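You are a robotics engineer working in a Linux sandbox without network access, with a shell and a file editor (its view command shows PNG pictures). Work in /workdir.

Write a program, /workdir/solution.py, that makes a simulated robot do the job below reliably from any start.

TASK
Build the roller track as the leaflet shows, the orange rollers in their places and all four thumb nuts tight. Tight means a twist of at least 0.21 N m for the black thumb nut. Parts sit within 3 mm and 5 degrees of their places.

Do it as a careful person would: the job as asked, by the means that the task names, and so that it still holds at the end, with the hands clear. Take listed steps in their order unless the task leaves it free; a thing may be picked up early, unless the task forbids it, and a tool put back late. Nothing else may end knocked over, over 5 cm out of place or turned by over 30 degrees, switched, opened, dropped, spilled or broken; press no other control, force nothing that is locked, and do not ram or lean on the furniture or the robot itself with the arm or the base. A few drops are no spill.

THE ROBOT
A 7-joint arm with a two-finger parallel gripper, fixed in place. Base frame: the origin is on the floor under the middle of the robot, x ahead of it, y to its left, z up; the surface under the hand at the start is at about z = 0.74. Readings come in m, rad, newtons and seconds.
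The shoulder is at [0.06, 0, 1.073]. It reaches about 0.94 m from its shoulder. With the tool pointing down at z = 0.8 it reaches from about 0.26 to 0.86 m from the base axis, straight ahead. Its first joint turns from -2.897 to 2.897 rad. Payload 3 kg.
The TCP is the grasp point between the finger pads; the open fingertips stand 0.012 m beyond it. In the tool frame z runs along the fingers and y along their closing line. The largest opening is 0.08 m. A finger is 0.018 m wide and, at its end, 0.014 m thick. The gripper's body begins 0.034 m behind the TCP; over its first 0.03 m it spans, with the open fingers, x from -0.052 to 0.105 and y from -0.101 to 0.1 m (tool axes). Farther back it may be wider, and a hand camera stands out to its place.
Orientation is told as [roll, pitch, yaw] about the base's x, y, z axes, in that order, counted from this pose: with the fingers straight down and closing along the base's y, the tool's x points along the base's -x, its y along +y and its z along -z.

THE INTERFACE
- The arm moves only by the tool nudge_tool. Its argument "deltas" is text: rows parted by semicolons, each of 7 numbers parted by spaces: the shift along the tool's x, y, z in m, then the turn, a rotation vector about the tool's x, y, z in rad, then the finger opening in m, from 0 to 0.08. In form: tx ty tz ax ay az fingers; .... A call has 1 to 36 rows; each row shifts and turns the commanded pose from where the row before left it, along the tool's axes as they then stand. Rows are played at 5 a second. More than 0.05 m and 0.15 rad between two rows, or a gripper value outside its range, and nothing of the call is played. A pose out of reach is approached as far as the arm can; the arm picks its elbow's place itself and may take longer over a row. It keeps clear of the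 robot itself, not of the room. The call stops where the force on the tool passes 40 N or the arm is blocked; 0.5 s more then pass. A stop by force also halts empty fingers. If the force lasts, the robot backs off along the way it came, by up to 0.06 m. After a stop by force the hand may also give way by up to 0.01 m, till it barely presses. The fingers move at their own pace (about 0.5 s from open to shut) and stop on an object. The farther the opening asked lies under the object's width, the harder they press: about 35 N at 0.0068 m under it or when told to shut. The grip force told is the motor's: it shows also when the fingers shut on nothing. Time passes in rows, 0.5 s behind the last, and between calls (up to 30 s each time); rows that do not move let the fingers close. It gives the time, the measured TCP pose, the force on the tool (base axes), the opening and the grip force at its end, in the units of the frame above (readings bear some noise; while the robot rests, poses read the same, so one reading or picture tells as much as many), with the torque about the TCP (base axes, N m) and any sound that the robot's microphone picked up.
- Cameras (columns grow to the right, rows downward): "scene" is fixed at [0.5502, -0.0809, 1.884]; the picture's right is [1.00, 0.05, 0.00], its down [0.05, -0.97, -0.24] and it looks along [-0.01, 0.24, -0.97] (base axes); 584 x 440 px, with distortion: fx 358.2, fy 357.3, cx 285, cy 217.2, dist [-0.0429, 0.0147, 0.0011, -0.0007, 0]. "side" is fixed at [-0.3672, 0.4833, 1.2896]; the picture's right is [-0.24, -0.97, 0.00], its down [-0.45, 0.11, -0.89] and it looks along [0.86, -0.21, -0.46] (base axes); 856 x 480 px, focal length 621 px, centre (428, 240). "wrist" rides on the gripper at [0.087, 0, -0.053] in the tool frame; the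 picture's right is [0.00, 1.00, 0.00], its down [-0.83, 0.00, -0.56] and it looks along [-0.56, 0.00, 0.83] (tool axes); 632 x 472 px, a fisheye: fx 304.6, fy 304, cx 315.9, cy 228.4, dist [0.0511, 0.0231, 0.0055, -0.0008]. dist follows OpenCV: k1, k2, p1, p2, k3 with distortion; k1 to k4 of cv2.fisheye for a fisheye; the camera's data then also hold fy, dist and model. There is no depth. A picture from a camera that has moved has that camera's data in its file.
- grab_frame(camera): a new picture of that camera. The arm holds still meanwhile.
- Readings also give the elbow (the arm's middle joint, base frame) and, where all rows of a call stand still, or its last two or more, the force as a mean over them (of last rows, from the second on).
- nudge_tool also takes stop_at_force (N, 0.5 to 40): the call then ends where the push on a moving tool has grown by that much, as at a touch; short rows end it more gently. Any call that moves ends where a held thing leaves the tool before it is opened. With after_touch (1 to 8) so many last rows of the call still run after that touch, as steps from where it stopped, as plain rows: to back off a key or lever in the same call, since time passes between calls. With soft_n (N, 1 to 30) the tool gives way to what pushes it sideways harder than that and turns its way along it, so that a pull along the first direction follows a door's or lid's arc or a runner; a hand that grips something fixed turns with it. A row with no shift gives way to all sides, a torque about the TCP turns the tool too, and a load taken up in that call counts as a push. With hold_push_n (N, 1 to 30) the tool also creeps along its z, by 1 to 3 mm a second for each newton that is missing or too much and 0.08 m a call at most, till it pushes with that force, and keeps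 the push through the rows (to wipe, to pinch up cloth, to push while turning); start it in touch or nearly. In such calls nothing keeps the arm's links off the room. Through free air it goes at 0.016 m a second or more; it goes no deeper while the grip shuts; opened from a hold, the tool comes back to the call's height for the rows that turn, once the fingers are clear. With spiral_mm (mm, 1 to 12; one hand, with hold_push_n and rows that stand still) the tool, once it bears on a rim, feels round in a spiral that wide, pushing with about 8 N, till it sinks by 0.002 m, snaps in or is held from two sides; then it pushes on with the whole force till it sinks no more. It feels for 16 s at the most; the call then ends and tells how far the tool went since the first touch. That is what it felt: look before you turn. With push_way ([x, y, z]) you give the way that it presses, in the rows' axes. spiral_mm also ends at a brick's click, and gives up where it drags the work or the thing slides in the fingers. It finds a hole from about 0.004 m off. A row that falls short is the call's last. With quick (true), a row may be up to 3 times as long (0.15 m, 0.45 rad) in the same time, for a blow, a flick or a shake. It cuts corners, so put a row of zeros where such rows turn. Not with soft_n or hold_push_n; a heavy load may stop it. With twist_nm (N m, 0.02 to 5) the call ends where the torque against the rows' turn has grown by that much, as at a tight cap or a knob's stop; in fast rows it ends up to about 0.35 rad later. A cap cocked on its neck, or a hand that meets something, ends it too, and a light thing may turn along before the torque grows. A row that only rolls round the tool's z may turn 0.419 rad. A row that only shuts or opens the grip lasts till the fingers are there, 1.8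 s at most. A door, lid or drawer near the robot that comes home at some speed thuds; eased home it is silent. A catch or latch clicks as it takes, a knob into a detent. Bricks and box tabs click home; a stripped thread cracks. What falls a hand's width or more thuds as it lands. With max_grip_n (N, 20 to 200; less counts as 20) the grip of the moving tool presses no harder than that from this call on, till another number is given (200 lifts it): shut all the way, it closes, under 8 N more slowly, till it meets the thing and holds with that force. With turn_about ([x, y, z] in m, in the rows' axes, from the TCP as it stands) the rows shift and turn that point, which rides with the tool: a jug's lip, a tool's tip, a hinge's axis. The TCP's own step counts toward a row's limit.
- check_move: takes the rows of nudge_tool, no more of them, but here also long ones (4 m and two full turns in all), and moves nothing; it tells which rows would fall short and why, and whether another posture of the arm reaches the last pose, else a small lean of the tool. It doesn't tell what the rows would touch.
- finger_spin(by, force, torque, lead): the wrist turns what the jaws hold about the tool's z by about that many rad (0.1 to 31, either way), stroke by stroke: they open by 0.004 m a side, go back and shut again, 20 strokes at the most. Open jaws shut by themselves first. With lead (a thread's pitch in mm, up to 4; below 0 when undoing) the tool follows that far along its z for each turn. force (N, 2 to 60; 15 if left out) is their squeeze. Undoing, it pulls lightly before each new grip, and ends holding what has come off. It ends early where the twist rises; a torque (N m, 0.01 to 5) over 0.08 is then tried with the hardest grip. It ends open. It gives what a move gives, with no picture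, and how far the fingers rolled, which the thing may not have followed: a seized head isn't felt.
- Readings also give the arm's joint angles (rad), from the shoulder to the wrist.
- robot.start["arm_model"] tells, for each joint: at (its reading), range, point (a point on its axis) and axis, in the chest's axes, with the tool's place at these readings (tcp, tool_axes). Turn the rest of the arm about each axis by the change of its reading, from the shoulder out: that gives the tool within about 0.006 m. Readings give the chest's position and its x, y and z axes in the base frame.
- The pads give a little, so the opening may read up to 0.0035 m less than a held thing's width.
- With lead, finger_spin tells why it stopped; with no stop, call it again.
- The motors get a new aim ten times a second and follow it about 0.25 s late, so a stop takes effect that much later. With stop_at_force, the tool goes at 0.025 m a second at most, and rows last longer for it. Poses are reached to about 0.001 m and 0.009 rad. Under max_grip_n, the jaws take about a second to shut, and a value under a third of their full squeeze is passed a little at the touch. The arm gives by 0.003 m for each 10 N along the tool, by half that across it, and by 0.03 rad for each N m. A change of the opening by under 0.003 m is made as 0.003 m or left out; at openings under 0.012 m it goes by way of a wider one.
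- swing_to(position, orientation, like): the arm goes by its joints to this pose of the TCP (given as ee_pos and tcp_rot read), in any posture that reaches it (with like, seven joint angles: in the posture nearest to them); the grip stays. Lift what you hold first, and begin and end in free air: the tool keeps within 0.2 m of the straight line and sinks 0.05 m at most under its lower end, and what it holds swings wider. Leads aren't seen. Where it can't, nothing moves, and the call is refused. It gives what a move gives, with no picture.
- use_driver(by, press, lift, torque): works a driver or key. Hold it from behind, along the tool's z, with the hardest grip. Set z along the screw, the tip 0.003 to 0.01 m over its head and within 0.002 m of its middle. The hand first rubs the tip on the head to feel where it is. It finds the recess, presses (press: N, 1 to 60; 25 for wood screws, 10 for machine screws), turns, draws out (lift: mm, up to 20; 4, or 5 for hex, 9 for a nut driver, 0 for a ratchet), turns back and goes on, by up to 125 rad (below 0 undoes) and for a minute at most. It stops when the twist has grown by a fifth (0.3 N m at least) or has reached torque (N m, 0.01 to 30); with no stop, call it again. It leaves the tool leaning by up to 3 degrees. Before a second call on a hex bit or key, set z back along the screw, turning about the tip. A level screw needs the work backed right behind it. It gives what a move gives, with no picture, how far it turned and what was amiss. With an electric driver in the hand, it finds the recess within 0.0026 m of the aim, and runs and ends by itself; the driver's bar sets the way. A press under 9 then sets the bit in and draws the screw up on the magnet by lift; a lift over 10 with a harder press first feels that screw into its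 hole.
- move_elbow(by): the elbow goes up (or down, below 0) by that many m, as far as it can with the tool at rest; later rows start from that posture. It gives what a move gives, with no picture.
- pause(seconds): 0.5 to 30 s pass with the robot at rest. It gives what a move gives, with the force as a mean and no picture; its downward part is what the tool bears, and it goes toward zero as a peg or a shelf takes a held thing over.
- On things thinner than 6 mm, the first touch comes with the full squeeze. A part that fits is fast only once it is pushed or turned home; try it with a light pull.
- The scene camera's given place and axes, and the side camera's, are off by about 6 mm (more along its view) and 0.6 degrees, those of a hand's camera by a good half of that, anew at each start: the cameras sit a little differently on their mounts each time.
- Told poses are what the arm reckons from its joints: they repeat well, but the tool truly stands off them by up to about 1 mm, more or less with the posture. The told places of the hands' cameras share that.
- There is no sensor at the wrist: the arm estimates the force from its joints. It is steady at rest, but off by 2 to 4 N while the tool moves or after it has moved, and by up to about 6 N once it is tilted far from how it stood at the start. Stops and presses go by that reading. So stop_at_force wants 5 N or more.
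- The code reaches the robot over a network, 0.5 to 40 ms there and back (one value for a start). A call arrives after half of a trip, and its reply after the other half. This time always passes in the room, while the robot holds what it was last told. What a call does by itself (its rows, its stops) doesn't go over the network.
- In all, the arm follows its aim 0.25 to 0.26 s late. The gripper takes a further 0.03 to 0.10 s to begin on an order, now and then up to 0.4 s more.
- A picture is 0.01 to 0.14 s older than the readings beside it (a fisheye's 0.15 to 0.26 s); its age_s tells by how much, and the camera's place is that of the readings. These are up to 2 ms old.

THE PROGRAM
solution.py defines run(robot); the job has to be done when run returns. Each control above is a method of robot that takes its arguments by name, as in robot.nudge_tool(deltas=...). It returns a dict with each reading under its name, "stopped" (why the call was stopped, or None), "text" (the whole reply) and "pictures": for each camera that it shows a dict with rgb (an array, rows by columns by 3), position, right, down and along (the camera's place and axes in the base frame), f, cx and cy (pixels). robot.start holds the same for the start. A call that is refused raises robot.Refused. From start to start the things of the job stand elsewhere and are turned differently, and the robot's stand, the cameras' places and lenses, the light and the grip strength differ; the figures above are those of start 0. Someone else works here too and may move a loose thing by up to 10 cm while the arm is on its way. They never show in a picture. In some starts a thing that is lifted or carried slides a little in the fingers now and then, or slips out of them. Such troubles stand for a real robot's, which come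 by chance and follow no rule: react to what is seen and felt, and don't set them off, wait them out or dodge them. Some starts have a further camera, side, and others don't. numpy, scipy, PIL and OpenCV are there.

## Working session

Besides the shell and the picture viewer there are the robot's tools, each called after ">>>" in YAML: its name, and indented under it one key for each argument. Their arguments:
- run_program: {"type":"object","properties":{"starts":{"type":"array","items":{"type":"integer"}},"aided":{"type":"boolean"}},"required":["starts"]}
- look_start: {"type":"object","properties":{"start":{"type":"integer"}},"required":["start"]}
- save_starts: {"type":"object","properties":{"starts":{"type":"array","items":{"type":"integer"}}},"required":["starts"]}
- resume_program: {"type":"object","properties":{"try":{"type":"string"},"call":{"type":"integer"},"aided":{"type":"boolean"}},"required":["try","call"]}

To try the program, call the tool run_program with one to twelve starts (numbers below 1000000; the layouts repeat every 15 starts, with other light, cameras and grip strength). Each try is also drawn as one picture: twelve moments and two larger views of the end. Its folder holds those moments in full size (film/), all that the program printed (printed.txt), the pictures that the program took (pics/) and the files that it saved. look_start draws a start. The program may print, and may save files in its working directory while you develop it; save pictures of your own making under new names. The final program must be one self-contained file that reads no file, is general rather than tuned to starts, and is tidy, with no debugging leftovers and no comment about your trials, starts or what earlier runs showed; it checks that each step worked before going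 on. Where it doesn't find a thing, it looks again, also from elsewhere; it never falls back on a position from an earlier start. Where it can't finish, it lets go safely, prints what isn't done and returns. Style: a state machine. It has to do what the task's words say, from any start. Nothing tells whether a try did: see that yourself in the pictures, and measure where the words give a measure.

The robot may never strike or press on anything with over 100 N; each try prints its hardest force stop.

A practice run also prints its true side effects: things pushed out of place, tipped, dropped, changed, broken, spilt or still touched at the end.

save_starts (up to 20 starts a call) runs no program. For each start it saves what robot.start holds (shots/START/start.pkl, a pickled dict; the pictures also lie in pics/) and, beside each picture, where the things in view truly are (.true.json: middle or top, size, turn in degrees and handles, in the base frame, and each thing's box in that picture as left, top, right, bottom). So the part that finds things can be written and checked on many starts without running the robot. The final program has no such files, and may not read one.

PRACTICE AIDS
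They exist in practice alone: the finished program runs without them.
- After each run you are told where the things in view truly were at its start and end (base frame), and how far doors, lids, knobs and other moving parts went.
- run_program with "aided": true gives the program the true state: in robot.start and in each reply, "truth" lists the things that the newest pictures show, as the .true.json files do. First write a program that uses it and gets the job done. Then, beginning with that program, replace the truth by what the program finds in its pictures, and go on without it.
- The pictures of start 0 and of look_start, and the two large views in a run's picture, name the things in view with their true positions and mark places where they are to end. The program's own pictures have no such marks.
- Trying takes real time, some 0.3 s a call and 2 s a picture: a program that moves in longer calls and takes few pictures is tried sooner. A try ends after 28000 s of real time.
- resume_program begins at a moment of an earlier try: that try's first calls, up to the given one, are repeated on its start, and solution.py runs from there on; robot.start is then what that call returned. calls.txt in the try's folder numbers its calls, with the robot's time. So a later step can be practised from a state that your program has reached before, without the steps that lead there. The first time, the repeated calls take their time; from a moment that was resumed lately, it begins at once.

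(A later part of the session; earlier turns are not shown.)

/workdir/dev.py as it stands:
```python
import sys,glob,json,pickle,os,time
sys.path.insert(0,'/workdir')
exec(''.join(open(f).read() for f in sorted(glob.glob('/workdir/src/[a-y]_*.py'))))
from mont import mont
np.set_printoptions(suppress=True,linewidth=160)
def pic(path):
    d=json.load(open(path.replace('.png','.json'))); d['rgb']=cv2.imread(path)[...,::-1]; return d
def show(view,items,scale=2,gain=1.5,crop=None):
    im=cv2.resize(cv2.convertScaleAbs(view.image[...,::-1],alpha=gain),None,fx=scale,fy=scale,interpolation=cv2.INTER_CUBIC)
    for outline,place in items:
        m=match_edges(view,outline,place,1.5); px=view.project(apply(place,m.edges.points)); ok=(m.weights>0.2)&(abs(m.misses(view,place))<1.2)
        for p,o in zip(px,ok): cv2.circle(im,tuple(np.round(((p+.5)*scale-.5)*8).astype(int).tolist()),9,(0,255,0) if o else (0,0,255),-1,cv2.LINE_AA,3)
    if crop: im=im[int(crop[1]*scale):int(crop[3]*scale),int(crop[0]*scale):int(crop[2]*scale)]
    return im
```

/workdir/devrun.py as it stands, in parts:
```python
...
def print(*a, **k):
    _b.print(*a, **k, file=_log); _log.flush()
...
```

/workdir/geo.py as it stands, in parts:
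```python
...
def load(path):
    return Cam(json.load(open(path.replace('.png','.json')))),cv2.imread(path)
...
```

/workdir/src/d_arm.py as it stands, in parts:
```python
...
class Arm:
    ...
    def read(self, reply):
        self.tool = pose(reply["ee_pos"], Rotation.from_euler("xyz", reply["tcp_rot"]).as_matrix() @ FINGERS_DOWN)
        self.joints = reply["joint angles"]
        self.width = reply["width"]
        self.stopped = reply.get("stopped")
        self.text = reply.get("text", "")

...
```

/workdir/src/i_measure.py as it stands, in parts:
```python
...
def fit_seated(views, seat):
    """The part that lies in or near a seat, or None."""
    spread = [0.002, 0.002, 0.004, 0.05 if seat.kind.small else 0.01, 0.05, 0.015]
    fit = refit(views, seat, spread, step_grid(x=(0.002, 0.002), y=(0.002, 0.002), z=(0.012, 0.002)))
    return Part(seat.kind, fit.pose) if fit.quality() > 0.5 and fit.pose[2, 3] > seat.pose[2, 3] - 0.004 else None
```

>>> run_program:
  starts: [17,21,22,23,28,29,30,31,32,39,40,41]

```text
start 17: the program ran to its end; ended at 1679 s after 973 calls; force stops 0; side effects: none; picture: runs/021_start17/film.png
truly, at the start (base frame, m): track frame middle [0.437, -0.432, 0.789], turned -144.0 degrees; grey track roller middle [0.5, -0.056, 0.766], turned -34.0 degrees; grey track roller middle [0.573, -0.105, 0.766], turned -34.0 degrees; grey track roller middle [0.61, -0.129, 0.766], turned -34.0 degrees; grey track roller middle [0.683, -0.178, 0.766], turned -34.0 degrees; orange brake roller middle [0.537, -0.08, 0.766], turned -34.0 degrees; grey track roller middle [0.719, -0.203, 0.766], turned -34.0 degrees; orange brake roller middle [0.646, -0.154, 0.766], turned -34.0 degrees; axle keeper middle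 [0.211, -0.525, 0.757], turned -45.0 degrees; yellow guide rail middle [0.14, -0.595, 0.76], turned -45.0 degrees; axle keeper middle [0.175, -0.56, 0.757], turned -45.0 degrees; yellow guide rail middle [-0.016, -0.687, 0.746], turned 122.0 degrees; red end stop middle [0.067, -0.668, 0.784], turned -45.0 degrees; white spacer middle [0.232, -0.244, 0.751], turned 27.0 degrees; white spacer middle [0.36, -0.261, 0.749], turned -128.0 degrees; white spacer middle [0.214, -0.409, 0.751], turned -177.0 degrees
truly, at the end (base frame, m): track frame middle [0.437, -0.43, 0.789], turned -144.0 degrees; grey track roller middle [0.444, -0.424, 0.779], turned 36.0 degrees; grey track roller middle [0.55, -0.346, 0.779], turned -144.0 degrees; grey track roller middle [0.372, -0.476, 0.779], turned 36.0 degrees; grey track roller middle [0.479, -0.398, 0.779], turned -144.0 degrees; orange brake roller middle [0.336, -0.502, 0.779], turned -144.0 degrees; grey track roller middle [0.514, -0.373, 0.779], turned -144.0 degrees; orange brake roller middle [0.407, -0.45, 0.779], turned -144.0 degrees; axle keeper middle [0.504, -0.509, 0.788], turned 36.0 degrees; yellow guide rail middle [0.504, -0.509, 0.819], turned 36.0 degrees; axle keeper middle [0.383, -0.341, 0.788], turned 36.0 degrees; yellow guide rail middle [0.383, -0.341, 0.819], turned -144.0 degrees; red end stop middle [0.316, -0.517, 0.794], turned -54.0 degrees; white spacer middle [0.415, -0.573, 0.802], turned 32.0 degrees; white spacer middle [0.472, -0.277, 0.802], turned -70.0 degrees; white spacer middle [0.593, -0.443, 0.802], turned 144.0 degrees
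filled 20 tight 4 t 1678.7 pics 183 cpu 153; fit_frame-fail@49; align>PUT_BACK grey roller @49; put_back>SURVEY grey roller @49; fit_held-fail@124; swing@129; check_nut>REACH_NUT thumb nut @152; nut 16; check_nut>REACH_NUT thumb nut @154; nut 10; nut -4; nut -2; nut -2; nut -2

start 21: the program ran to its end; ended at 1328 s after 742 calls; force stops 0; side effects: none; picture: runs/021_start21/film.png
truly, at the start (base frame, m): track frame middle [0.474, 0.459, 0.789], turned -45.0 degrees; grey track roller middle [0.06, 0.576, 0.766], turned 41.0 degrees; grey track roller middle [0.127, 0.633, 0.766], turned 41.0 degrees; grey track roller middle [0.16, 0.662, 0.766], turned 41.0 degrees; grey track roller middle [0.227, 0.72, 0.766], turned 41.0 degrees; orange brake roller middle [0.094, 0.604, 0.766], turned 41.0 degrees; grey track roller middle [0.26, 0.749, 0.766], turned 41.0 degrees; orange brake roller middle [0.193, 0.691, 0.766], turned 41.0 degrees; axle keeper middle [0.613, 0.217, 0.757], turned 69.0 degrees; yellow guide rail middle [0.707, 0.182, 0.76], turned 69.0 degrees; axle keeper middle [0.66, 0.2, 0.757], turned 69.0 degrees; yellow guide rail middle [0.754, 0.164, 0.76], turned 69.0 degrees; red end stop middle [0.803, 0.146, 0.784], turned 69.0 degrees; white spacer middle [0.007, 0.539, 0.751], turned -1.0 degrees; white spacer middle [0.198, 0.484, 0.751], turned 93.0 degrees; white spacer middle [0.469, 0.26, 0.751], turned -133.0 degrees
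truly, at the end (base frame, m): track frame middle [0.473, 0.457, 0.789], turned -45.0 degrees; grey track roller middle [0.373, 0.556, 0.779], turned 135.0 degrees; grey track roller middle [0.529, 0.4, 0.779], turned -45.0 degrees; grey track roller middle [0.435, 0.494, 0.779], turned -45.0 degrees; grey track roller middle [0.404, 0.525, 0.779], turned -45.0 degrees; orange brake roller middle [0.497, 0.432, 0.779], turned 135.0 degrees; grey track roller middle [0.467, 0.464, 0.779], turned -45.0 degrees; orange brake roller middle [0.561, 0.37, 0.779], turned -45.0 degrees; axle keeper middle [0.395, 0.39, 0.788], turned 135.0 degrees; yellow guide rail middle [0.539, 0.537, 0.819], turned 135.0 degrees; axle keeper middle [0.54, 0.537, 0.788], turned 135.0 degrees; yellow guide rail middle [0.395, 0.39, 0.819], turned 135.0 degrees; red end stop middle [0.579, 0.352, 0.794], turned 45.0 degrees; white spacer middle [0.618, 0.459, 0.802], turned -45.0 degrees; white spacer middle [0.317, 0.468, 0.802], turned 124.0 degrees; white spacer middle [0.472, 0.313, 0.802], turned 167.0 degrees
filled 20 tight 4 t 1328.1 pics 158 cpu 94; nut -3; nut -3; spiral@144; nut -3; nut -4; swing@158

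start 22: the program ran to its end; ended at 1345 s after 769 calls; force stops 0; side effects: none; picture: runs/021_start22/film.png
truly, at the start (base frame, m): track frame middle [0.581, 0.352, 0.789], turned -39.0 degrees; grey track roller middle [0.232, 0.53, 0.766], turned 49.0 degrees; grey track roller middle [0.29, 0.597, 0.766], turned 49.0 degrees; grey track roller middle [0.319, 0.63, 0.766], turned 49.0 degrees; grey track roller middle [0.376, 0.697, 0.766], turned 49.0 degrees; orange brake roller middle [0.261, 0.564, 0.766], turned 49.0 degrees; grey track roller middle [0.405, 0.73, 0.766], turned 49.0 degrees; orange brake roller middle [0.347, 0.664, 0.766], turned 49.0 degrees; axle keeper middle [0.698, 0.134, 0.757], turned 31.0 degrees; yellow guide rail middle [0.75, 0.049, 0.76], turned 31.0 degrees; axle keeper middle [0.724, 0.091, 0.757], turned 31.0 degrees; yellow guide rail middle [0.776, 0.006, 0.76], turned 31.0 degrees; red end stop middle [0.803, -0.04, 0.784], turned 31.0 degrees; white spacer middle [0.458, 0.236, 0.751], turned -66.0 degrees; white spacer middle [0.566, 0.0, 0.751], turned 91.0 degrees; white spacer middle [0.318, 0.23, 0.751], turned 27.0 degrees
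truly, at the end (base frame, m): track frame middle [0.582, 0.351, 0.789], turned -39.0 degrees; grey track roller middle [0.54, 0.384, 0.779], turned -39.0 degrees; grey track roller middle [0.643, 0.302, 0.779], turned -39.0 degrees; grey track roller middle [0.575, 0.357, 0.779], turned -39.0 degrees; grey track roller middle [0.506, 0.412, 0.779], turned -38.0 degrees; orange brake roller middle [0.678, 0.274, 0.779], turned -39.0 degrees; grey track roller middle [0.472, 0.44, 0.779], turned -39.0 degrees; orange brake roller middle [0.61, 0.329, 0.779], turned -39.0 degrees; axle keeper middle [0.64, 0.437, 0.788], turned -39.0 degrees; yellow guide rail middle [0.64, 0.437, 0.819], turned 141.0 degrees; axle keeper middle [0.511, 0.276, 0.788], turned 142.0 degrees; yellow guide rail middle [0.51, 0.276, 0.819], turned 142.0 degrees; red end stop middle [0.698, 0.258, 0.794], turned 51.0 degrees; white spacer middle [0.424, 0.344, 0.802], turned -60.0 degrees; white spacer middle [0.553, 0.506, 0.802], turned 127.0 degrees; white spacer middle [0.725, 0.368, 0.802], turned 18.0 degrees
filled 20 tight 4 t 1344.8 pics 168 cpu 105; insert>CARRY keeper @85; spiral@136; nut -3; spiral@145; nut -4; nut -3; swing@159; nut -3

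start 23: the program ran to its end; ended at 1426 s after 811 calls; force stops 0; side effects: none; picture: runs/021_start23/film.png
truly, at the start (base frame, m): track frame middle [0.47, 0.395, 0.789], turned -46.0 degrees; grey track roller middle [0.07, 0.501, 0.766], turned 42.0 degrees; grey track roller middle [0.135, 0.561, 0.766], turned 42.0 degrees; grey track roller middle [0.168, 0.59, 0.766], turned 42.0 degrees; grey track roller middle [0.233, 0.65, 0.766], turned 42.0 degrees; orange brake roller middle [0.103, 0.531, 0.766], turned 42.0 degrees; grey track roller middle [0.265, 0.679, 0.766], turned 42.0 degrees; orange brake roller middle [0.2, 0.62, 0.766], turned 42.0 degrees; axle keeper middle [0.57, 0.168, 0.757], turned 40.0 degrees; yellow guide rail middle [0.635, 0.092, 0.76], turned 40.0 degrees; axle keeper middle [0.602, 0.13, 0.757], turned 40.0 degrees; yellow guide rail middle [0.667, 0.054, 0.76], turned 40.0 degrees; red end stop middle [0.702, 0.013, 0.784], turned 40.0 degrees; white spacer middle [0.232, 0.406, 0.751], turned 104.0 degrees; white spacer middle [0.284, 0.271, 0.759], turned 67.0 degrees; white spacer middle [0.305, 0.229, 0.759], turned 27.0 degrees
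truly, at the end (base frame, m): track frame middle [0.47, 0.392, 0.789], turned -46.0 degrees; grey track roller middle [0.464, 0.398, 0.779], turned -46.0 degrees; grey track roller middle [0.433, 0.429, 0.779], turned -46.0 degrees; grey track roller middle [0.402, 0.461, 0.779], turned 134.0 degrees; grey track roller middle [0.525, 0.335, 0.779], turned 134.0 degrees; orange brake roller middle [0.494, 0.366, 0.779], turned -46.0 degrees; grey track roller middle [0.372, 0.493, 0.779], turned -46.0 degrees; orange brake roller middle [0.556, 0.304, 0.779], turned -46.0 degrees; axle keeper middle [0.391, 0.326, 0.788], turned 134.0 degrees; yellow guide rail middle [0.538, 0.469, 0.819], turned 134.0 degrees; axle keeper middle [0.539, 0.47, 0.788], turned 134.0 degrees; yellow guide rail middle [0.391, 0.327, 0.819], turned 134.0 degrees; red end stop middle [0.574, 0.285, 0.794], turned 44.0 degrees; white spacer middle [0.313, 0.406, 0.802], turned 133.0 degrees; white spacer middle [0.615, 0.391, 0.802], turned 37.0 degrees; white spacer middle [0.461, 0.548, 0.802], turned -32.0 degrees
filled 20 tight 4 t 1426.1 pics 165 cpu 99; nut -2; swing@145; nut -2; nut -2; nut -2

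start 28: the program ran to its end; ended at 1346 s after 777 calls; force stops 0; side effects: none; picture: runs/021_start28/film.png
truly, at the start (base frame, m): track frame middle [0.572, 0.368, 0.789], turned -40.0 degrees; grey track roller middle [0.185, 0.452, 0.766], turned 51.0 degrees; grey track roller middle [0.241, 0.52, 0.766], turned 51.0 degrees; grey track roller middle [0.269, 0.554, 0.766], turned 51.0 degrees; grey track roller middle [0.325, 0.622, 0.766], turned 51.0 degrees; orange brake roller middle [0.213, 0.486, 0.766], turned 51.0 degrees; grey track roller middle [0.353, 0.656, 0.766], turned 51.0 degrees; orange brake roller middle [0.297, 0.588, 0.766], turned 51.0 degrees; axle keeper middle [0.807, 0.204, 0.757], turned 30.0 degrees; yellow guide rail middle [0.856, 0.117, 0.76], turned 30.0 degrees; axle keeper middle [0.832, 0.161, 0.757], turned 30.0 degrees; yellow guide rail middle [0.881, 0.074, 0.76], turned 30.0 degrees; red end stop middle [0.908, 0.028, 0.784], turned 30.0 degrees; white spacer middle [0.111, 0.433, 0.751], turned -120.0 degrees; white spacer middle [0.516, 0.037, 0.751], turned -41.0 degrees; white spacer middle [0.274, 0.269, 0.751], turned 159.0 degrees
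truly, at the end (base frame, m): track frame middle [0.572, 0.367, 0.789], turned -40.0 degrees; grey track roller middle [0.464, 0.457, 0.779], turned -40.0 degrees; grey track roller middle [0.566, 0.373, 0.779], turned -40.0 degrees; grey track roller middle [0.532, 0.401, 0.779], turned 140.0 degrees; grey track roller middle [0.497, 0.429, 0.779], turned -40.0 degrees; orange brake roller middle [0.667, 0.288, 0.779], turned -40.0 degrees; grey track roller middle [0.633, 0.317, 0.779], turned -40.0 degrees; orange brake roller middle [0.599, 0.345, 0.779], turned -40.0 degrees; axle keeper middle [0.631, 0.451, 0.788], turned 141.0 degrees; yellow guide rail middle [0.5, 0.294, 0.819], turned 140.0 degrees; axle keeper middle [0.499, 0.294, 0.788], turned 140.0 degrees; yellow guide rail middle [0.631, 0.452, 0.819], turned 141.0 degrees; red end stop middle [0.686, 0.271, 0.794], turned 50.0 degrees; white spacer middle [0.546, 0.521, 0.802], turned -158.0 degrees; white spacer middle [0.715, 0.381, 0.802], turned -21.0 degrees; white spacer middle [0.415, 0.363, 0.802], turned 122.0 degrees
filled 20 tight 4 t 1346.2 pics 164 cpu 99; insert>CARRY grey roller @50; insert>CARRY grey roller @60; nut -2; spiral@141; nut -2; spiral@150; nut -2; fit_held-fail@157; nut -2

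start 29: the program ran to its end; ended at 1437 s after 792 calls; force stops 0; side effects: none; picture: runs/021_start29/film.png
truly, at the start (base frame, m): track frame middle [0.573, 0.361, 0.789], turned -50.0 degrees; grey track roller middle [0.154, 0.465, 0.766], turned 35.0 degrees; grey track roller middle [0.226, 0.516, 0.766], turned 35.0 degrees; grey track roller middle [0.262, 0.542, 0.766], turned 35.0 degrees; grey track roller middle [0.334, 0.593, 0.766], turned 35.0 degrees; orange brake roller middle [0.19, 0.491, 0.766], turned 35.0 degrees; grey track roller middle [0.37, 0.618, 0.766], turned 35.0 degrees; orange brake roller middle [0.298, 0.567, 0.766], turned 35.0 degrees; axle keeper middle [0.686, 0.128, 0.757], turned 45.0 degrees; yellow guide rail middle [0.756, 0.057, 0.76], turned 45.0 degrees; axle keeper middle [0.721, 0.092, 0.757], turned 45.0 degrees; yellow guide rail middle [0.792, 0.022, 0.76], turned 45.0 degrees; red end stop middle [0.829, -0.016, 0.784], turned 45.0 degrees; white spacer middle [0.5, 0.199, 0.751], turned -163.0 degrees; white spacer middle [0.291, 0.306, 0.759], turned -9.0 degrees; white spacer middle [0.538, 0.158, 0.751], turned 93.0 degrees
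truly, at the end (base frame, m): track frame middle [0.573, 0.359, 0.789], turned -51.0 degrees; grey track roller middle [0.568, 0.366, 0.779], turned -51.0 degrees; grey track roller middle [0.623, 0.298, 0.779], turned -51.0 degrees; grey track roller middle [0.483, 0.468, 0.779], turned -51.0 degrees; grey track roller middle [0.512, 0.435, 0.779], turned -51.0 degrees; orange brake roller middle [0.596, 0.333, 0.779], turned -51.0 degrees; grey track roller middle [0.54, 0.4, 0.779], turned -51.0 degrees; orange brake roller middle [0.651, 0.263, 0.779], turned -51.0 degrees; axle keeper middle [0.648, 0.431, 0.788], turned 129.0 degrees; yellow guide rail middle [0.647, 0.431, 0.819], turned 129.0 degrees; axle keeper middle [0.488, 0.3, 0.788], turned 129.0 degrees; yellow guide rail middle [0.488, 0.301, 0.819], turned 129.0 degrees; red end stop middle [0.668, 0.244, 0.794], turned 39.0 degrees; white spacer middle [0.558, 0.215, 0.802], turned 176.0 degrees; white spacer middle [0.578, 0.516, 0.802], turned -14.0 degrees; white spacer middle [0.419, 0.385, 0.802], turned 127.0 degrees
filled 20 tight 4 t 1436.9 pics 177 cpu 125; carry>SURVEY rail @124; spiral@145; nut -2; nut -2; swing@159; nut -2; fit_held-fail@170; spiral@172; nut -2

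start 30: the program ran to its end; ended at 1335 s after 770 calls; force stops 0; side effects: none; picture: runs/021_start30/film.png
truly, at the start (base frame, m): track frame middle [0.593, 0.303, 0.789], turned -42.0 degrees; grey track roller middle [0.248, 0.436, 0.766], turned 46.0 degrees; grey track roller middle [0.31, 0.499, 0.766], turned 46.0 degrees; grey track roller middle [0.341, 0.53, 0.766], turned 46.0 degrees; grey track roller middle [0.402, 0.593, 0.766], turned 46.0 degrees; orange brake roller middle [0.279, 0.468, 0.766], turned 46.0 degrees; grey track roller middle [0.433, 0.625, 0.766], turned 46.0 degrees; orange brake roller middle [0.372, 0.562, 0.766], turned 46.0 degrees; axle keeper middle [0.757, 0.104, 0.757], turned 28.0 degrees; yellow guide rail middle [0.804, 0.016, 0.76], turned 28.0 degrees; axle keeper middle [0.781, 0.06, 0.757], turned 28.0 degrees; yellow guide rail middle [0.828, -0.028, 0.76], turned 28.0 degrees; red end stop middle [0.852, -0.075, 0.784], turned 28.0 degrees; white spacer middle [0.483, 0.067, 0.751], turned -81.0 degrees; white spacer middle [0.479, 0.196, 0.749], turned -43.0 degrees; white spacer middle [0.55, 0.136, 0.751], turned 137.0 degrees
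truly, at the end (base frame, m): track frame middle [0.593, 0.302, 0.789], turned -42.0 degrees; grey track roller middle [0.488, 0.396, 0.779], turned -42.0 degrees; grey track roller middle [0.521, 0.367, 0.779], turned -42.0 degrees; grey track roller middle [0.554, 0.338, 0.779], turned 138.0 degrees; grey track roller middle [0.652, 0.25, 0.779], turned -42.0 degrees; orange brake roller middle [0.686, 0.221, 0.779], turned -42.0 degrees; grey track roller middle [0.587, 0.309, 0.779], turned -42.0 degrees; orange brake roller middle [0.62, 0.279, 0.779], turned -42.0 degrees; axle keeper middle [0.518, 0.232, 0.788], turned 138.0 degrees; yellow guide rail middle [0.518, 0.231, 0.819], turned 138.0 degrees; axle keeper middle [0.656, 0.385, 0.788], turned 138.0 degrees; yellow guide rail middle [0.656, 0.386, 0.819], turned 138.0 degrees; red end stop middle [0.705, 0.204, 0.794], turned 48.0 degrees; white spacer middle [0.737, 0.312, 0.802], turned -61.0 degrees; white spacer middle [0.436, 0.305, 0.802], turned -25.0 degrees; white spacer middle [0.601, 0.158, 0.802], turned 125.0 degrees
filled 20 tight 4 t 1334.9 pics 167 cpu 93; insert>CARRY grey roller @36; insert>CARRY grey roller @53; insert>CARRY rail @126; nut -2; spiral@144; nut -3; nut -2; nut -2

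start 31: the program ran to its end; ended at 1426 s after 815 calls; force stops 0; side effects: none; picture: runs/021_start31/film.png
truly, at the start (base frame, m): track frame middle [0.63, 0.411, 0.789], turned -45.0 degrees; grey track roller middle [0.282, 0.547, 0.766], turned 54.0 degrees; grey track roller middle [0.333, 0.619, 0.766], turned 54.0 degrees; grey track roller middle [0.359, 0.654, 0.766], turned 54.0 degrees; grey track roller middle [0.41, 0.726, 0.766], turned 54.0 degrees; orange brake roller middle [0.308, 0.583, 0.766], turned 54.0 degrees; grey track roller middle [0.436, 0.762, 0.766], turned 54.0 degrees; orange brake roller middle [0.385, 0.69, 0.766], turned 54.0 degrees; axle keeper middle [0.747, 0.158, 0.757], turned 63.0 degrees; yellow guide rail middle [0.836, 0.113, 0.76], turned 63.0 degrees; axle keeper middle [0.792, 0.135, 0.757], turned 63.0 degrees; yellow guide rail middle [0.881, 0.09, 0.76], turned 63.0 degrees; red end stop middle [0.928, 0.066, 0.784], turned 63.0 degrees; white spacer middle [0.476, 0.351, 0.751], turned 5.0 degrees; white spacer middle [0.565, 0.274, 0.751], turned -141.0 degrees; white spacer middle [0.488, 0.215, 0.749], turned 121.0 degrees
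truly, at the end (base frame, m): track frame middle [0.63, 0.41, 0.789], turned -46.0 degrees; grey track roller middle [0.684, 0.353, 0.779], turned 134.0 degrees; grey track roller middle [0.624, 0.417, 0.779], turned 134.0 degrees; grey track roller middle [0.594, 0.448, 0.779], turned 134.0 degrees; grey track roller middle [0.532, 0.512, 0.779], turned -46.0 degrees; orange brake roller middle [0.716, 0.322, 0.779], turned -46.0 degrees; grey track roller middle [0.563, 0.48, 0.779], turned 134.0 degrees; orange brake roller middle [0.654, 0.385, 0.779], turned 134.0 degrees; axle keeper middle [0.551, 0.345, 0.788], turned 134.0 degrees; yellow guide rail middle [0.55, 0.346, 0.819], turned 134.0 degrees; axle keeper middle [0.697, 0.489, 0.788], turned -46.0 degrees; yellow guide rail middle [0.697, 0.488, 0.819], turned -46.0 degrees; red end stop middle [0.734, 0.304, 0.794], turned 44.0 degrees; white spacer middle [0.626, 0.266, 0.802], turned 2.0 degrees; white spacer middle [0.473, 0.424, 0.802], turned 53.0 degrees; white spacer middle [0.621, 0.568, 0.802], turned -152.0 degrees
filled 20 tight 4 t 1425.7 pics 169 cpu 126; insert>CARRY grey roller @36; unseated end stop @69; spiral@94; fit_held-fail@99; nut -2; nut -3; nut -2; fit_frame-fail@162; nut -2

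start 32: the program ran to its end; ended at 1499 s after 864 calls; force stops 0; side effects: none; picture: runs/021_start32/film.png
truly, at the start (base frame, m): track frame middle [0.437, -0.432, 0.789], turned -144.0 degrees; grey track roller middle [0.5, -0.056, 0.766], turned -34.0 degrees; grey track roller middle [0.573, -0.105, 0.766], turned -34.0 degrees; grey track roller middle [0.61, -0.129, 0.766], turned -34.0 degrees; grey track roller middle [0.683, -0.178, 0.766], turned -34.0 degrees; orange brake roller middle [0.537, -0.08, 0.766], turned -34.0 degrees; grey track roller middle [0.719, -0.203, 0.766], turned -34.0 degrees; orange brake roller middle [0.646, -0.154, 0.766], turned -34.0 degrees; axle keeper middle [0.211, -0.525, 0.757], turned -45.0 degrees; yellow guide rail middle [0.14, -0.595, 0.76], turned -45.0 degrees; axle keeper middle [0.175, -0.56, 0.757], turned -45.0 degrees; yellow guide rail middle [-0.016, -0.687, 0.746], turned 122.0 degrees; red end stop middle [0.067, -0.668, 0.784], turned -45.0 degrees; white spacer middle [0.232, -0.244, 0.751], turned 27.0 degrees; white spacer middle [0.36, -0.261, 0.749], turned -128.0 degrees; white spacer middle [0.214, -0.409, 0.751], turned -177.0 degrees
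truly, at the end (base frame, m): track frame middle [0.436, -0.431, 0.789], turned -144.0 degrees; grey track roller middle [0.443, -0.426, 0.779], turned 36.0 degrees; grey track roller middle [0.549, -0.348, 0.779], turned 36.0 degrees; grey track roller middle [0.372, -0.477, 0.779], turned 36.0 degrees; grey track roller middle [0.479, -0.4, 0.779], turned -144.0 degrees; orange brake roller middle [0.336, -0.504, 0.779], turned 36.0 degrees; grey track roller middle [0.514, -0.375, 0.779], turned 36.0 degrees; orange brake roller middle [0.408, -0.452, 0.779], turned -144.0 degrees; axle keeper middle [0.503, -0.51, 0.788], turned 36.0 degrees; yellow guide rail middle [0.503, -0.51, 0.819], turned 36.0 degrees; axle keeper middle [0.383, -0.343, 0.788], turned 36.0 degrees; yellow guide rail middle [0.383, -0.343, 0.819], turned -144.0 degrees; red end stop middle [0.316, -0.519, 0.794], turned -54.0 degrees; white spacer middle [0.293, -0.407, 0.802], turned 18.0 degrees; white spacer middle [0.472, -0.279, 0.802], turned -69.0 degrees; white spacer middle [0.592, -0.445, 0.802], turned 143.0 degrees
filled 20 tight 4 t 1499.1 pics 165 cpu 101; swing@87; swing@115; nut -1; nut -2; nut -2; nut -2

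start 39: the program ran to its end; ended at 1337 s after 760 calls; force stops 0; side effects: none; picture: runs/021_start39/film.png
truly, at the start (base frame, m): track frame middle [0.621, 0.329, 0.789], turned 142.0 degrees; grey track roller middle [0.253, 0.457, 0.766], turned 52.0 degrees; grey track roller middle [0.307, 0.527, 0.766], turned 52.0 degrees; grey track roller middle [0.334, 0.561, 0.766], turned 52.0 degrees; grey track roller middle [0.388, 0.631, 0.766], turned 52.0 degrees; orange brake roller middle [0.28, 0.492, 0.766], turned 52.0 degrees; grey track roller middle [0.415, 0.665, 0.766], turned 52.0 degrees; orange brake roller middle [0.361, 0.596, 0.766], turned 52.0 degrees; axle keeper middle [0.701, 0.105, 0.757], turned 45.0 degrees; yellow guide rail middle [0.772, 0.034, 0.76], turned 45.0 degrees; axle keeper middle [0.737, 0.069, 0.757], turned 45.0 degrees; yellow guide rail middle [0.911, -0.107, 0.746], turned -141.0 degrees; red end stop middle [0.845, -0.039, 0.784], turned 45.0 degrees; white spacer middle [0.382, 0.272, 0.759], turned -46.0 degrees; white spacer middle [0.545, 0.001, 0.751], turned -176.0 degrees; white spacer middle [0.445, 0.265, 0.751], turned 121.0 degrees
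truly, at the end (base frame, m): track frame middle [0.621, 0.329, 0.789], turned 142.0 degrees; grey track roller middle [0.629, 0.324, 0.779], turned -38.0 degrees; grey track roller middle [0.732, 0.243, 0.779], turned -38.0 degrees; grey track roller middle [0.558, 0.378, 0.779], turned -38.0 degrees; grey track roller middle [0.698, 0.27, 0.779], turned -38.0 degrees; orange brake roller middle [0.523, 0.404, 0.779], turned -38.0 degrees; grey track roller middle [0.662, 0.297, 0.779], turned -38.0 degrees; orange brake roller middle [0.593, 0.351, 0.779], turned -38.0 degrees; axle keeper middle [0.565, 0.243, 0.788], turned -38.0 degrees; yellow guide rail middle [0.692, 0.405, 0.819], turned 142.0 degrees; axle keeper middle [0.692, 0.405, 0.788], turned 142.0 degrees; yellow guide rail middle [0.565, 0.243, 0.819], turned 142.0 degrees; red end stop middle [0.503, 0.42, 0.794], turned 52.0 degrees; white spacer middle [0.604, 0.472, 0.802], turned -53.0 degrees; white spacer middle [0.652, 0.175, 0.802], turned -169.0 degrees; white spacer middle [0.778, 0.338, 0.802], turned 128.0 degrees
filled 20 tight 4 t 1337.4 pics 164 cpu 94; insert>CARRY orange roller @22; insert>CARRY grey roller @32; nut -2; nut -2; nut -2; spiral@159; nut -3

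start 40: the program ran to its end; ended at 1517 s after 896 calls; force stops 0; side effects: none; picture: runs/021_start40/film.png
truly, at the start (base frame, m): track frame middle [0.648, 0.415, 0.789], turned -46.0 degrees; grey track roller middle [0.211, 0.554, 0.766], turned 32.0 degrees; grey track roller middle [0.286, 0.601, 0.766], turned 32.0 degrees; grey track roller middle [0.323, 0.624, 0.766], turned 32.0 degrees; grey track roller middle [0.397, 0.672, 0.766], turned 32.0 degrees; orange brake roller middle [0.248, 0.577, 0.766], turned 32.0 degrees; grey track roller middle [0.434, 0.695, 0.766], turned 32.0 degrees; orange brake roller middle [0.36, 0.648, 0.766], turned 32.0 degrees; axle keeper middle [0.796, 0.23, 0.757], turned 26.0 degrees; yellow guide rail middle [0.84, 0.14, 0.76], turned 26.0 degrees; axle keeper middle [0.818, 0.185, 0.757], turned 26.0 degrees; yellow guide rail middle [0.862, 0.095, 0.76], turned 26.0 degrees; red end stop middle [0.886, 0.048, 0.784], turned 26.0 degrees; white spacer middle [0.468, 0.377, 0.751], turned 106.0 degrees; white spacer middle [0.336, 0.376, 0.749], turned 126.0 degrees; white spacer middle [0.471, 0.535, 0.751], turned -147.0 degrees
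truly, at the end (base frame, m): track frame middle [0.646, 0.414, 0.789], turned -46.0 degrees; grey track roller middle [0.64, 0.421, 0.779], turned -46.0 degrees; grey track roller middle [0.58, 0.484, 0.779], turned -46.0 degrees; grey track roller middle [0.609, 0.453, 0.779], turned -46.0 degrees; grey track roller middle [0.548, 0.516, 0.779], turned -46.0 degrees; orange brake roller middle [0.731, 0.325, 0.779], turned 134.0 degrees; grey track roller middle [0.701, 0.358, 0.779], turned -46.0 degrees; orange brake roller middle [0.669, 0.388, 0.779], turned -46.0 degrees; axle keeper middle [0.713, 0.492, 0.788], turned 134.0 degrees; yellow guide rail middle [0.565, 0.35, 0.819], turned 134.0 degrees; axle keeper middle [0.565, 0.349, 0.788], turned 134.0 degrees; yellow guide rail middle [0.713, 0.492, 0.819], turned -46.0 degrees; red end stop middle [0.749, 0.306, 0.794], turned 44.0 degrees; white spacer middle [0.79, 0.412, 0.802], turned 89.0 degrees; white spacer middle [0.638, 0.571, 0.802], turned -125.0 degrees; white spacer middle [0.489, 0.428, 0.802], turned 151.0 degrees
filled 20 tight 4 t 1516.5 pics 184 cpu 112; insert>CARRY orange roller @29; insert>CARRY keeper @88; nut -2; spiral@148; nut -2; grasp>CHOOSE thumb nut @154; fit_lying-fail@155; fit_lying-fail@156; inspect>SURVEY thumb nut @156; nut -1; nut -2

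start 41: the program ran to its end; ended at 1343 s after 769 calls; force stops 0; side effects: none; picture: runs/021_start41/film.png
truly, at the start (base frame, m): track frame middle [0.558, 0.465, 0.789], turned -46.0 degrees; grey track roller middle [0.155, 0.622, 0.766], turned 40.0 degrees; grey track roller middle [0.223, 0.679, 0.766], turned 40.0 degrees; grey track roller middle [0.256, 0.707, 0.766], turned 40.0 degrees; grey track roller middle [0.323, 0.764, 0.766], turned 40.0 degrees; orange brake roller middle [0.189, 0.65, 0.766], turned 40.0 degrees; grey track roller middle [0.357, 0.792, 0.766], turned 40.0 degrees; orange brake roller middle [0.29, 0.736, 0.766], turned 40.0 degrees; axle keeper middle [0.648, 0.243, 0.757], turned 44.0 degrees; yellow guide rail middle [0.717, 0.17, 0.76], turned 44.0 degrees; axle keeper middle [0.683, 0.207, 0.757], turned 44.0 degrees; yellow guide rail middle [0.759, 0.138, 0.76], turned -140.0 degrees; red end stop middle [0.789, 0.096, 0.784], turned 44.0 degrees; white spacer middle [0.429, 0.252, 0.759], turned 133.0 degrees; white spacer middle [0.297, 0.33, 0.751], turned 156.0 degrees; white spacer middle [0.545, 0.068, 0.751], turned 157.0 degrees
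truly, at the end (base frame, m): track frame middle [0.557, 0.464, 0.789], turned -47.0 degrees; grey track roller middle [0.551, 0.47, 0.779], turned -47.0 degrees; grey track roller middle [0.49, 0.534, 0.779], turned -47.0 degrees; grey track roller middle [0.461, 0.567, 0.779], turned -47.0 degrees; grey track roller middle [0.52, 0.503, 0.779], turned -47.0 degrees; orange brake roller middle [0.641, 0.374, 0.779], turned -47.0 degrees; grey track roller middle [0.612, 0.408, 0.779], turned -47.0 degrees; orange brake roller middle [0.58, 0.438, 0.779], turned -47.0 degrees; axle keeper middle [0.475, 0.401, 0.788], turned -46.0 degrees; yellow guide rail middle [0.625, 0.542, 0.819], turned 133.0 degrees; axle keeper middle [0.626, 0.542, 0.788], turned 133.0 degrees; yellow guide rail middle [0.476, 0.399, 0.819], turned -47.0 degrees; red end stop middle [0.659, 0.356, 0.794], turned 43.0 degrees; white spacer middle [0.551, 0.32, 0.802], turned 132.0 degrees; white spacer middle [0.701, 0.461, 0.802], turned 144.0 degrees; white spacer middle [0.549, 0.621, 0.802], turned -159.0 degrees
filled 20 tight 4 t 1343.0 pics 158 cpu 93; nut -2; nut -2; nut -1; nut -3
```

```bash
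cd /workdir
cp -r src /tmp/src_021; awk '/grab 150$/,/grab 156$/' runs/021_start17/log.txt | grep "twist_nm\|left\|fit_\|stroke\|stopped" | sed -E 's/ t [0-9.]+//; s/stopped in row ([0-9]+).*/row \1/; s/, / /g' | cut -c1-210 | head -120
```

```text
   fit_seated @150 OK q 0.99 n 96:1.0 32:1.0 [-0.1 -0.3 -0.5 mm; -0.7 -0.2 -0.0 deg]
   stroke tilt 0 first 1.40 last -1.90
   #484  24 twist_nm=0.3 [0.2933 -0.4082 0.8493] [0.004 -0.002 -1.906] F [-1.0 -2.6 -0.6] T [-0.21 -0.35 -0.13] w 0.0273 25.1  J [-0.108 0.321 -0.874 2.478 0.524 0.506 0.482] el 1.3559
   left 33.4 stalls 0
   #488  24 twist_nm=0.3 [0.2932 -0.4083 0.8485] [0.005 -0.002 -1.904] F [-0.6 -3.5 -1.5] T [0.12 -0.12 -0.27] w 0.0284 25.3  J [-0.12 0.319 -0.864 2.48 0.524 0.504 0.48] el 1.356
   left 30.1 stalls 0
   #492  24 twist_nm=0.3 [0.2931 -0.4087 0.8478] [0.004 0.0 -1.906] F [-0.5 -2.5 -1.3] T [-0.08 0.01 -0.19] w 0.0291 25.4  J [-0.124 0.325 -0.862 2.477 0.527 0.506 0.476] el 1.3549
   left 26.8 stalls 0
   #496  24 twist_nm=0.3 [0.2931 -0.4084 0.8463] [0.002 -0.002 -1.903] F [-0.3 -1.5 0.6] T [-0.05 -0.18 -0.23] w 0.0293 25.1  J [-0.147 0.319 -0.84 2.478 0.511 0.497 0.485] el 1.3561
   left 23.5 stalls 0
   #500  24 twist_nm=0.3 [0.293 -0.4088 0.8455] [0.002 -0.003 -1.906] F [0.2 -2.3 -0.5] T [-0.16 -0.23 -0.17] w 0.0285 24.8  J [-0.134 0.328 -0.848 2.477 0.525 0.497 0.48] el 1.3539
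   left 20.2 stalls 0
   #504  24 twist_nm=0.3 [0.2939 -0.4072 0.8453] [-0.001 -0.002 0.786] F [-1.9 0.1 -0.8] T [0.09 -0.16 -0.21] w 0.0274 24.8 STOP J [-0.661 0.22 -0.363 2.499 0.188 0.442 -1.972] el 1.364
      | row 6
   left 19.6 stalls 1
   #508  18 twist_nm=0.3 [0.2938 -0.4071 0.8461] [0.002 -0.002 1.277] F [-0.9 1.2 -0.7] T [-0.14 -0.25 -0.1] w 0.0284 24.8 STOP J [-0.742 0.211 -0.288 2.499 0.14 0.445 -2.428] el 1.3649
      | row 4
   left 19.5 stalls 2
   #512  18 twist_nm=0.3 [0.294 -0.4071 0.8459] [0.0 -0.002 1.003] F [-0.3 2.1 -0.5] T [-0.22 -0.09 0.04] w 0.0273 24.5 STOP J [-0.705 0.215 -0.323 2.499 0.161 0.443 -2.168] el 1.3649
      | row 11
   left 19.1 stalls 3
   fit_seated @152 OK q 0.89 n 96:0.9 32:0.9 [0.7 -0.3 3.3 mm; 0.1 -0.2 -0.0 deg]
   stroke tilt 0 first 1.40 last -1.90
   #523  24 twist_nm=0.3 [0.2931 -0.409 0.8449] [-0.002 -0.005 -1.902] F [0.9 -6.4 0.4] T [0.09 -0.05 0.13] w 0.0294 24.7  J [-0.115 0.339 -0.866 2.475 0.539 0.503 0.468] el 1.3531
   left 13.1 stalls 0
   #527  24 twist_nm=0.3 [0.293 -0.4089 0.8443] [0.002 -0.004 -1.744] F [-0.2 -0.5 -1.0] T [-0.06 -0.09 -0.07] w 0.0291 25.1 STOP J [-0.155 0.326 -0.827 2.477 0.518 0.492 0.323] el 1.354
      | row 24
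   left 10.0 stalls 1
   #532  18 twist_nm=0.3 [0.2937 -0.4066 0.8445] [0.001 0.002 1.168] F [-0.5 0.8 -2.5] T [-0.23 -0.04 -0.08] w 0.0291 24.9 STOP J [-0.709 0.218 -0.318 2.501 0.155 0.436 -2.328] el 1.3648
      | row 7
   left 9.7 stalls 2
   #536  18 twist_nm=0.3 [0.2938 -0.4065 0.8443] [0.002 0.001 1.175] F [-1.3 0.1 -0.6] T [0.05 -0.25 -0.27] w 0.0274 25.2 STOP J [-0.714 0.218 -0.312 2.501 0.154 0.436 -2.334] el 1.3651
      | row 7
   left 9.5 stalls 3
   fit_seated @154 OK q 0.79 n 96:0.8 32:0.8 [0.7 -0.3 2.0 mm; 0.4 0.1 -0.0 deg]
   stroke tilt 0 first 1.40 last -1.90
   #547  24 twist_nm=0.3 [0.2931 -0.408 0.8436] [0.004 0.002 -1.903] F [-0.7 -4.6 0.9] T [-0.05 -0.03 -0.18] w 0.0289 25.7  J [-0.127 0.339 -0.852 2.475 0.555 0.501 0.456] el 1.3528
   left 6.6 stalls 0
   #551  24 twist_nm=0.3 [0.2932 -0.4082 0.8425] [0.002 -0.004 -1.904] F [-0.6 -4.2 -2.2] T [0.14 -0.06 -0.1] w 0.0294 25.0  J [-0.129 0.342 -0.85 2.475 0.555 0.497 0.457] el 1.352
   left 3.3 stalls 0
   #557  24 twist_nm=0.3 [0.293 -0.4083 0.8423] [0.004 -0.002 -1.904] F [0.7 -2.3 -0.6] T [-0.31 -0.24 -0.15] w 0.029 25.1  J [-0.138 0.339 -0.841 2.477 0.55 0.494 0.459] el 1.353
   left 0.0 stalls 0
   #561  24 twist_nm=0.3 [0.2928 -0.4086 0.8413] [-0.004 -0.002 -1.899] F [-1.0 -5.2 -1.4] T [-0.02 -0.2 -0.05] w 0.0277 25.1  J [-0.161 0.335 -0.82 2.475 0.525 0.492 0.475] el 1.3529
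   left -3.3 stalls 0
   #565  24 twist_nm=0.3 [0.2934 -0.4069 0.8416] [-0.002 0.003 0.955] F [1.2 -0.1 -0.6] T [0.2 -0.14 -0.28] w 0.0274 25.1 STOP J [-0.716 0.225 -0.309 2.501 0.159 0.428 -2.117] el 1.364
      | row 4
   left -3.7 stalls 1
   #569  18 twist_nm=0.3 [0.293 -0.4066 0.8418] [0.0 0.003 1.379] F [-0.8 -0.4 0.2] T [0.15 -0.35 -0.31] w 0.0291 25.3 STOP J [-0.789 0.218 -0.243 2.505 0.12 0.426 -2.513] el 1.3639
      | row 2
   left -3.7 stalls 2
   #573  18 twist_nm=0.3 [0.2931 -0.4072 0.8418] [0.0 0.004 1.389] F [-1.7 -1.0 0.8] T [0.04 -0.32 -0.33] w 0.0291 25.1 STOP J [-0.792 0.22 -0.239 2.503 0.12 0.426 -2.525] el 1.3642
      | row 2
   left -3.8 stalls 3
```

```bash
cd /workdir && cat > t43.py <<'E'
import re,glob,numpy as np,sys,pickle
rows=[]
def P(l):
    m=re.search(r't [\d.]+ (\[.*?\]) (\[.*?\]) F (\[.*?\]) T (\[.*?\]) w ([\d.]+)',l)
    return m and dict(p=eval(m[1]),r=eval(m[2]),F=eval(m[3]),T=eval(m[4]),w=float(m[5]),stop='STOP' in l,tw='twist_nm' in l,n=int(l.split()[1]) if l.split()[1].isdigit() else 0)
for f in sorted(glob.glob('runs/019_*/log.txt')+glob.glob('runs/021_*/log.txt')):
    L=open(f).read().split('\n'); calls=[(i,P(l)) for i,l in enumerate(L) if l.startswith('   #') and P(l)]
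    for k,(i,c) in enumerate(calls):
        if c['tw'] and c['stop']:
            a=calls[k-1][1]; b=calls[k+1][1]; m=re.search(r'left (\S+) stalls (\d)',next(l for l in L[i:] if 'left ' in l and 'stalls' in l))
            adv=(a['r'][2]-c['r'][2]+1)%(2*np.pi)-1
            j=next(j for j in range(i,len(L)) if 'fit_seated' in L[j]); 
            later=[l for l in L[i:j] if 'stalls' in l]; final=all('stalls 0' not in l for l in later) and 'check_nut>REACH' not in L[j+1]
            rows.append((f[5:16],final,int(m[2]),float(m[1]),adv,a['T'][2],c['T'][2],b['T'][2],b['r'][2]-c['r'][2]))
pickle.dump(rows,open('v/stalls.pkl','wb'))
for final in(True,False):
    for st in(1,2,3):
        A=np.array([r[3:] for r in rows if r[1]==final and r[2]==st])
        if len(A):
            q=lambda v:np.round(np.percentile(v,[0,5,25,50,75,95,100]),2)
            print(final,st,len(A),'\n  adv',q(A[:,1]),'\n  Tstop-Tbefore',q(A[:,3]-A[:,2]),'\n  Tstop-Topen',q(A[:,3]-A[:,4]),'\n  spring',q(A[:,5]))
E
python3 t43.py
```

```text
True 1 92 
  adv [0.05 0.31 0.88 1.83 2.56 3.14 3.28] 
  Tstop-Tbefore [-0.57 -0.36 -0.18 -0.09  0.02  0.18  0.32] 
  Tstop-Topen [-0.39 -0.25 -0.18 -0.1  -0.02  0.09  0.22] 
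  spring [0.   0.   0.   0.   0.01 0.01 0.01]
True 2 92 
  adv [0.   0.01 0.03 0.09 0.21 0.5  0.68] 
  Tstop-Tbefore [-0.5  -0.35 -0.18 -0.07  0.01  0.15  0.29] 
  Tstop-Topen [-0.35 -0.28 -0.18 -0.12 -0.01  0.09  0.17] 
  spring [-6.27  0.    0.    0.    0.01  0.01  0.01]
True 3 92 
  adv [0.   0.01 0.02 0.06 0.2  0.39 0.65] 
  Tstop-Tbefore [-0.44 -0.35 -0.21 -0.12 -0.05  0.05  0.25] 
  Tstop-Topen [-0.43 -0.29 -0.22 -0.15 -0.03  0.08  0.12] 
  spring [-0.01  0.    0.    0.    0.01  0.01  0.01]
False 1 76 
  adv [0.24 0.37 0.67 1.21 2.01 3.16 3.31] 
  Tstop-Tbefore [-0.19  0.    0.15  0.2   0.25  0.32  0.41] 
  Tstop-Topen [-0.26 -0.05 -0.02  0.    0.02  0.03  0.11] 
  spring [-0.    0.    0.    0.    0.    0.    0.01]
False 2 11 
  adv [0.08 0.09 0.15 0.23 0.3  0.63 0.68] 
  Tstop-Tbefore [-0.09 -0.01  0.19  0.25  0.28  0.3   0.31] 
  Tstop-Topen [-0.06 -0.04 -0.02  0.    0.02  0.11  0.16] 
  spring [0. 0. 0. 0. 0. 0. 0.]
False 3 2 
  adv [0.22 0.23 0.27 0.31 0.36 0.39 0.4 ] 
  Tstop-Tbefore [0.09 0.1  0.14 0.19 0.24 0.28 0.29] 
  Tstop-Topen [-0.01 -0.01 -0.    0.    0.01  0.02  0.02] 
  spring [0. 0. 0. 0. 0. 0. 0.]
```

```bash
cd /workdir && cat > t44.py <<'E'
import re,glob,numpy as np
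exec(open('t43.py').read().split('for f in')[0])
allr=[]
for f in sorted(glob.glob('runs/021_*/log.txt')):
    L=open(f).read().split('\n'); calls=[P(l) for l in L if l.startswith('   #') and P(l)]
    r=np.array([(calls[k-2]['T'][2],calls[k-1]['T'][2],c['T'][2],calls[k+1]['T'][2]) for k,c in enumerate(calls) if c['tw'] and not c['stop']])
    allr+=list(r); print(f[5:16],len(r),'mean',np.round(r.mean(0),2),'sd',np.round(r.std(0),2),'corr %.2f'%np.corrcoef(r[:,1],r[:,2])[0,1])
hs=[]
for f in sorted(glob.glob('runs/019_*/log.txt')+glob.glob('runs/021_*/log.txt')):
    t=open(f).read()
    hs+=[(float(m[3]),float(m[1])) for m in re.finditer(r'left (\S+) stalls \d\n== CHECK_NUT[^=]*?fit_seated[^[]*\[(\S+ \S+) (\S+) mm',t)]
hs=np.array(hs); ok=hs[:,1]<1; print(ok.sum(),'height',np.percentile(hs[ok,0],[0,5,25,50,75,95,100]),'left',np.percentile(hs[ok,1],[0,5,25,50,75,95,100]))
import pickle; R=pickle.load(open('v/stalls.pkl','rb'))
print('first true stall',np.percentile([r[3] for r in R if r[1] and r[2]==1],[0,5,25,50,75,95,100]))
print('broken series at left<0',[(r[0][4:],r[2],r[3],round(r[4],2),round(r[6]-r[7],2)) for r in R if not r[1] and r[3]<0.5])
E
python3 t44.py
```

```text
021_start17 55 mean [-0.1  -0.1  -0.09 -0.11] sd [0.09 0.09 0.09 0.09] corr 0.06
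021_start21 45 mean [-0.02 -0.02 -0.03 -0.03] sd [0.08 0.08 0.07 0.06] corr 0.53
021_start22 45 mean [0.07 0.05 0.06 0.05] sd [0.06 0.05 0.06 0.05] corr 0.13
021_start23 47 mean [0.08 0.08 0.04 0.04] sd [0.08 0.07 0.11 0.1 ] corr 0.23
021_start28 44 mean [-0.05 -0.05 -0.07 -0.07] sd [0.08 0.08 0.09 0.08] corr 0.29
021_start29 44 mean [-0.12 -0.13 -0.12 -0.12] sd [0.07 0.07 0.06 0.06] corr 0.22
021_start30 44 mean [0.07 0.07 0.07 0.08] sd [0.06 0.06 0.06 0.05] corr -0.19
021_start31 50 mean [-0.08 -0.08 -0.11 -0.11] sd [0.07 0.08 0.08 0.08] corr -0.18
021_start32 58 mean [-0.07 -0.07 -0.09 -0.09] sd [0.07 0.07 0.11 0.1 ] corr -0.12
021_start39 44 mean [0.01 0.01 0.01 0.02] sd [0.06 0.05 0.06 0.05] corr -0.01
021_start40 60 mean [0.12 0.11 0.09 0.08] sd [0.08 0.06 0.06 0.06] corr 0.14
021_start41 47 mean [0.02 0.01 0.01 0.01] sd [0.07 0.08 0.08 0.08] corr 0.21
92 height [-1.6 -1.5 -1.1 -0.8 -0.6 -0.3  0.1] left [-5.    -3.69  -2.7   -2.1   -1.8   -1.455 -0.7  ]
first true stall [-4.7 -3.4 -2.5 -1.9 -1.5 -1.2 -0.6]
broken series at left<0 [('start16', 1, -1.7, 2.05, -0.26), ('start16', 1, -1.1, 1.72, 0.01), ('start16', 2, -1.7, 0.58, -0.06), ('start17', 1, -0.6, 3.14, 0.03)]
```

```bash
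cd /workdir && for r in runs/019_* runs/021_*; do echo -n "${r:5} "; grep -A12 "== CHECK end stop" $r/log.txt | grep fit_seated | cut -c15-120 | tr '\n' '|'; echo; done; python3 rv.py 4 0.75 021_start31:68,69 021_start17:49,-49 021_start31:162,-162 021_start29:124,135
```

```text
019_start13 @66 OK q 0.92 n 82:1.0 43:0.8 [-0.2 0.0 -0.2 mm; 0.0 -0.0 -0.1 deg]|
019_start15 @69 OK q 0.86 n 82:0.9 40:0.8 [0.2 0.1 0.7 mm; 0.3 -0.2 0.0 deg]|
019_start16 @72 OK q 0.66 n 80:0.7 73:0.6 [-2.6 -0.3 6.6 mm; -0.0 -1.2 -0.3 deg]|@79 OK q 0.93 n 83:0.9 44:1.0 [0.7 -0.3 0.1 mm; 0.1 -0.1 -0.0 deg]|
019_start17 @76 OK q 0.92 n 79:0.9 40:0.9 [-0.6 -0.5 0.1 mm; 0.1 -0.2 -0.2 deg]|
019_start18 @66 OK q 0.93 n 80:0.9 40:0.9 [0.2 -0.3 0.1 mm; -0.3 0.1 -0.1 deg]|
019_start19 @80 OK q 0.90 n 82:0.9 40:0.9 [-0.2 -0.1 0.1 mm; 0.3 0.1 0.0 deg]|
019_start20 @73 OK q 0.94 n 81:0.9 40:1.0 [-0.3 0.0 -0.1 mm; 0.1 0.0 0.1 deg]|
019_start24 @66 OK q 0.94 n 109:0.9 44:0.9 [-0.3 -0.1 0.2 mm; 0.2 0.2 0.0 deg]|
019_start25 @73 OK q 0.83 n 86:0.9 48:0.8 [-0.5 -0.7 -0.2 mm; 0.2 -0.1 -0.1 deg]|
019_start26 @78 OK q 0.86 n 80:0.9 40:0.8 [0.4 0.1 1.5 mm; 0.3 0.3 -0.0 deg]|@85 OK q 0.91 n 76:0.9 38:0.9 [0.1 0.4 0.2 mm; 1.2 -0.4 0.1 deg]|
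019_start27 @66 OK q 0.96 n 104:1.0 38:1.0 [-0.3 -0.0 0.1 mm; 0.0 -0.0 0.1 deg]|
019_start8 @73 OK q 0.97 n 79:0.9 54:1.0 [0.3 0.7 0.7 mm; 1.0 -0.2 0.1 deg]|
021_start17 @87 OK q 0.95 n 80:0.9 44:1.0 [-0.7 -0.0 0.2 mm; 0.0 -0.1 0.0 deg]|
021_start21 @66 OK q 0.91 n 81:0.9 40:0.9 [-0.5 0.1 0.4 mm; 0.1 -0.1 -0.0 deg]|
021_start22 @73 OK q 0.91 n 82:0.9 40:1.0 [0.8 0.4 -0.1 mm; -0.1 -0.1 -0.0 deg]|
021_start23 @73 OK q 0.89 n 81:0.9 40:0.8 [0.2 -0.2 0.5 mm; -0.0 0.0 -0.1 deg]|
021_start28 @72 OK q 0.90 n 83:1.0 45:0.8 [-0.3 -0.3 0.0 mm; 0.1 -0.2 0.0 deg]|
021_start29 @73 OK q 0.90 n 82:0.9 40:0.9 [0.1 -0.4 -0.6 mm; 0.2 0.0 -0.1 deg]|
021_start30 @72 OK q 0.94 n 82:0.9 44:1.0 [0.7 -0.1 0.2 mm; 0.1 -0.1 -0.1 deg]|
021_start31 @69 OK q 0.64 n 84:0.5 44:0.8 [-0.2 -0.2 1.1 mm; 0.1 -1.1 -0.2 deg]|@76 OK q 0.88 n 83:0.9 40:0.9 [0.9 -0.4 -0.1 mm; -0.2 -0.4 0.3 deg]|
021_start32 @73 OK q 0.89 n 81:0.9 40:0.9 [0.4 -0.4 0.2 mm; 0.1 -0.3 -0.0 deg]|
021_start39 @72 OK q 0.92 n 107:0.9 40:0.9 [-0.4 0.4 0.2 mm; 0.2 0.3 -0.0 deg]|
021_start40 @76 OK q 0.87 n 86:0.9 42:0.9 [-0.1 -0.3 0.2 mm; -0.5 -0.1 -0.1 deg]|
021_start41 @66 OK q 0.90 n 80:0.8 40:1.0 [-0.0 0.0 -0.0 mm; 0.3 -0.4 0.0 deg]|
```

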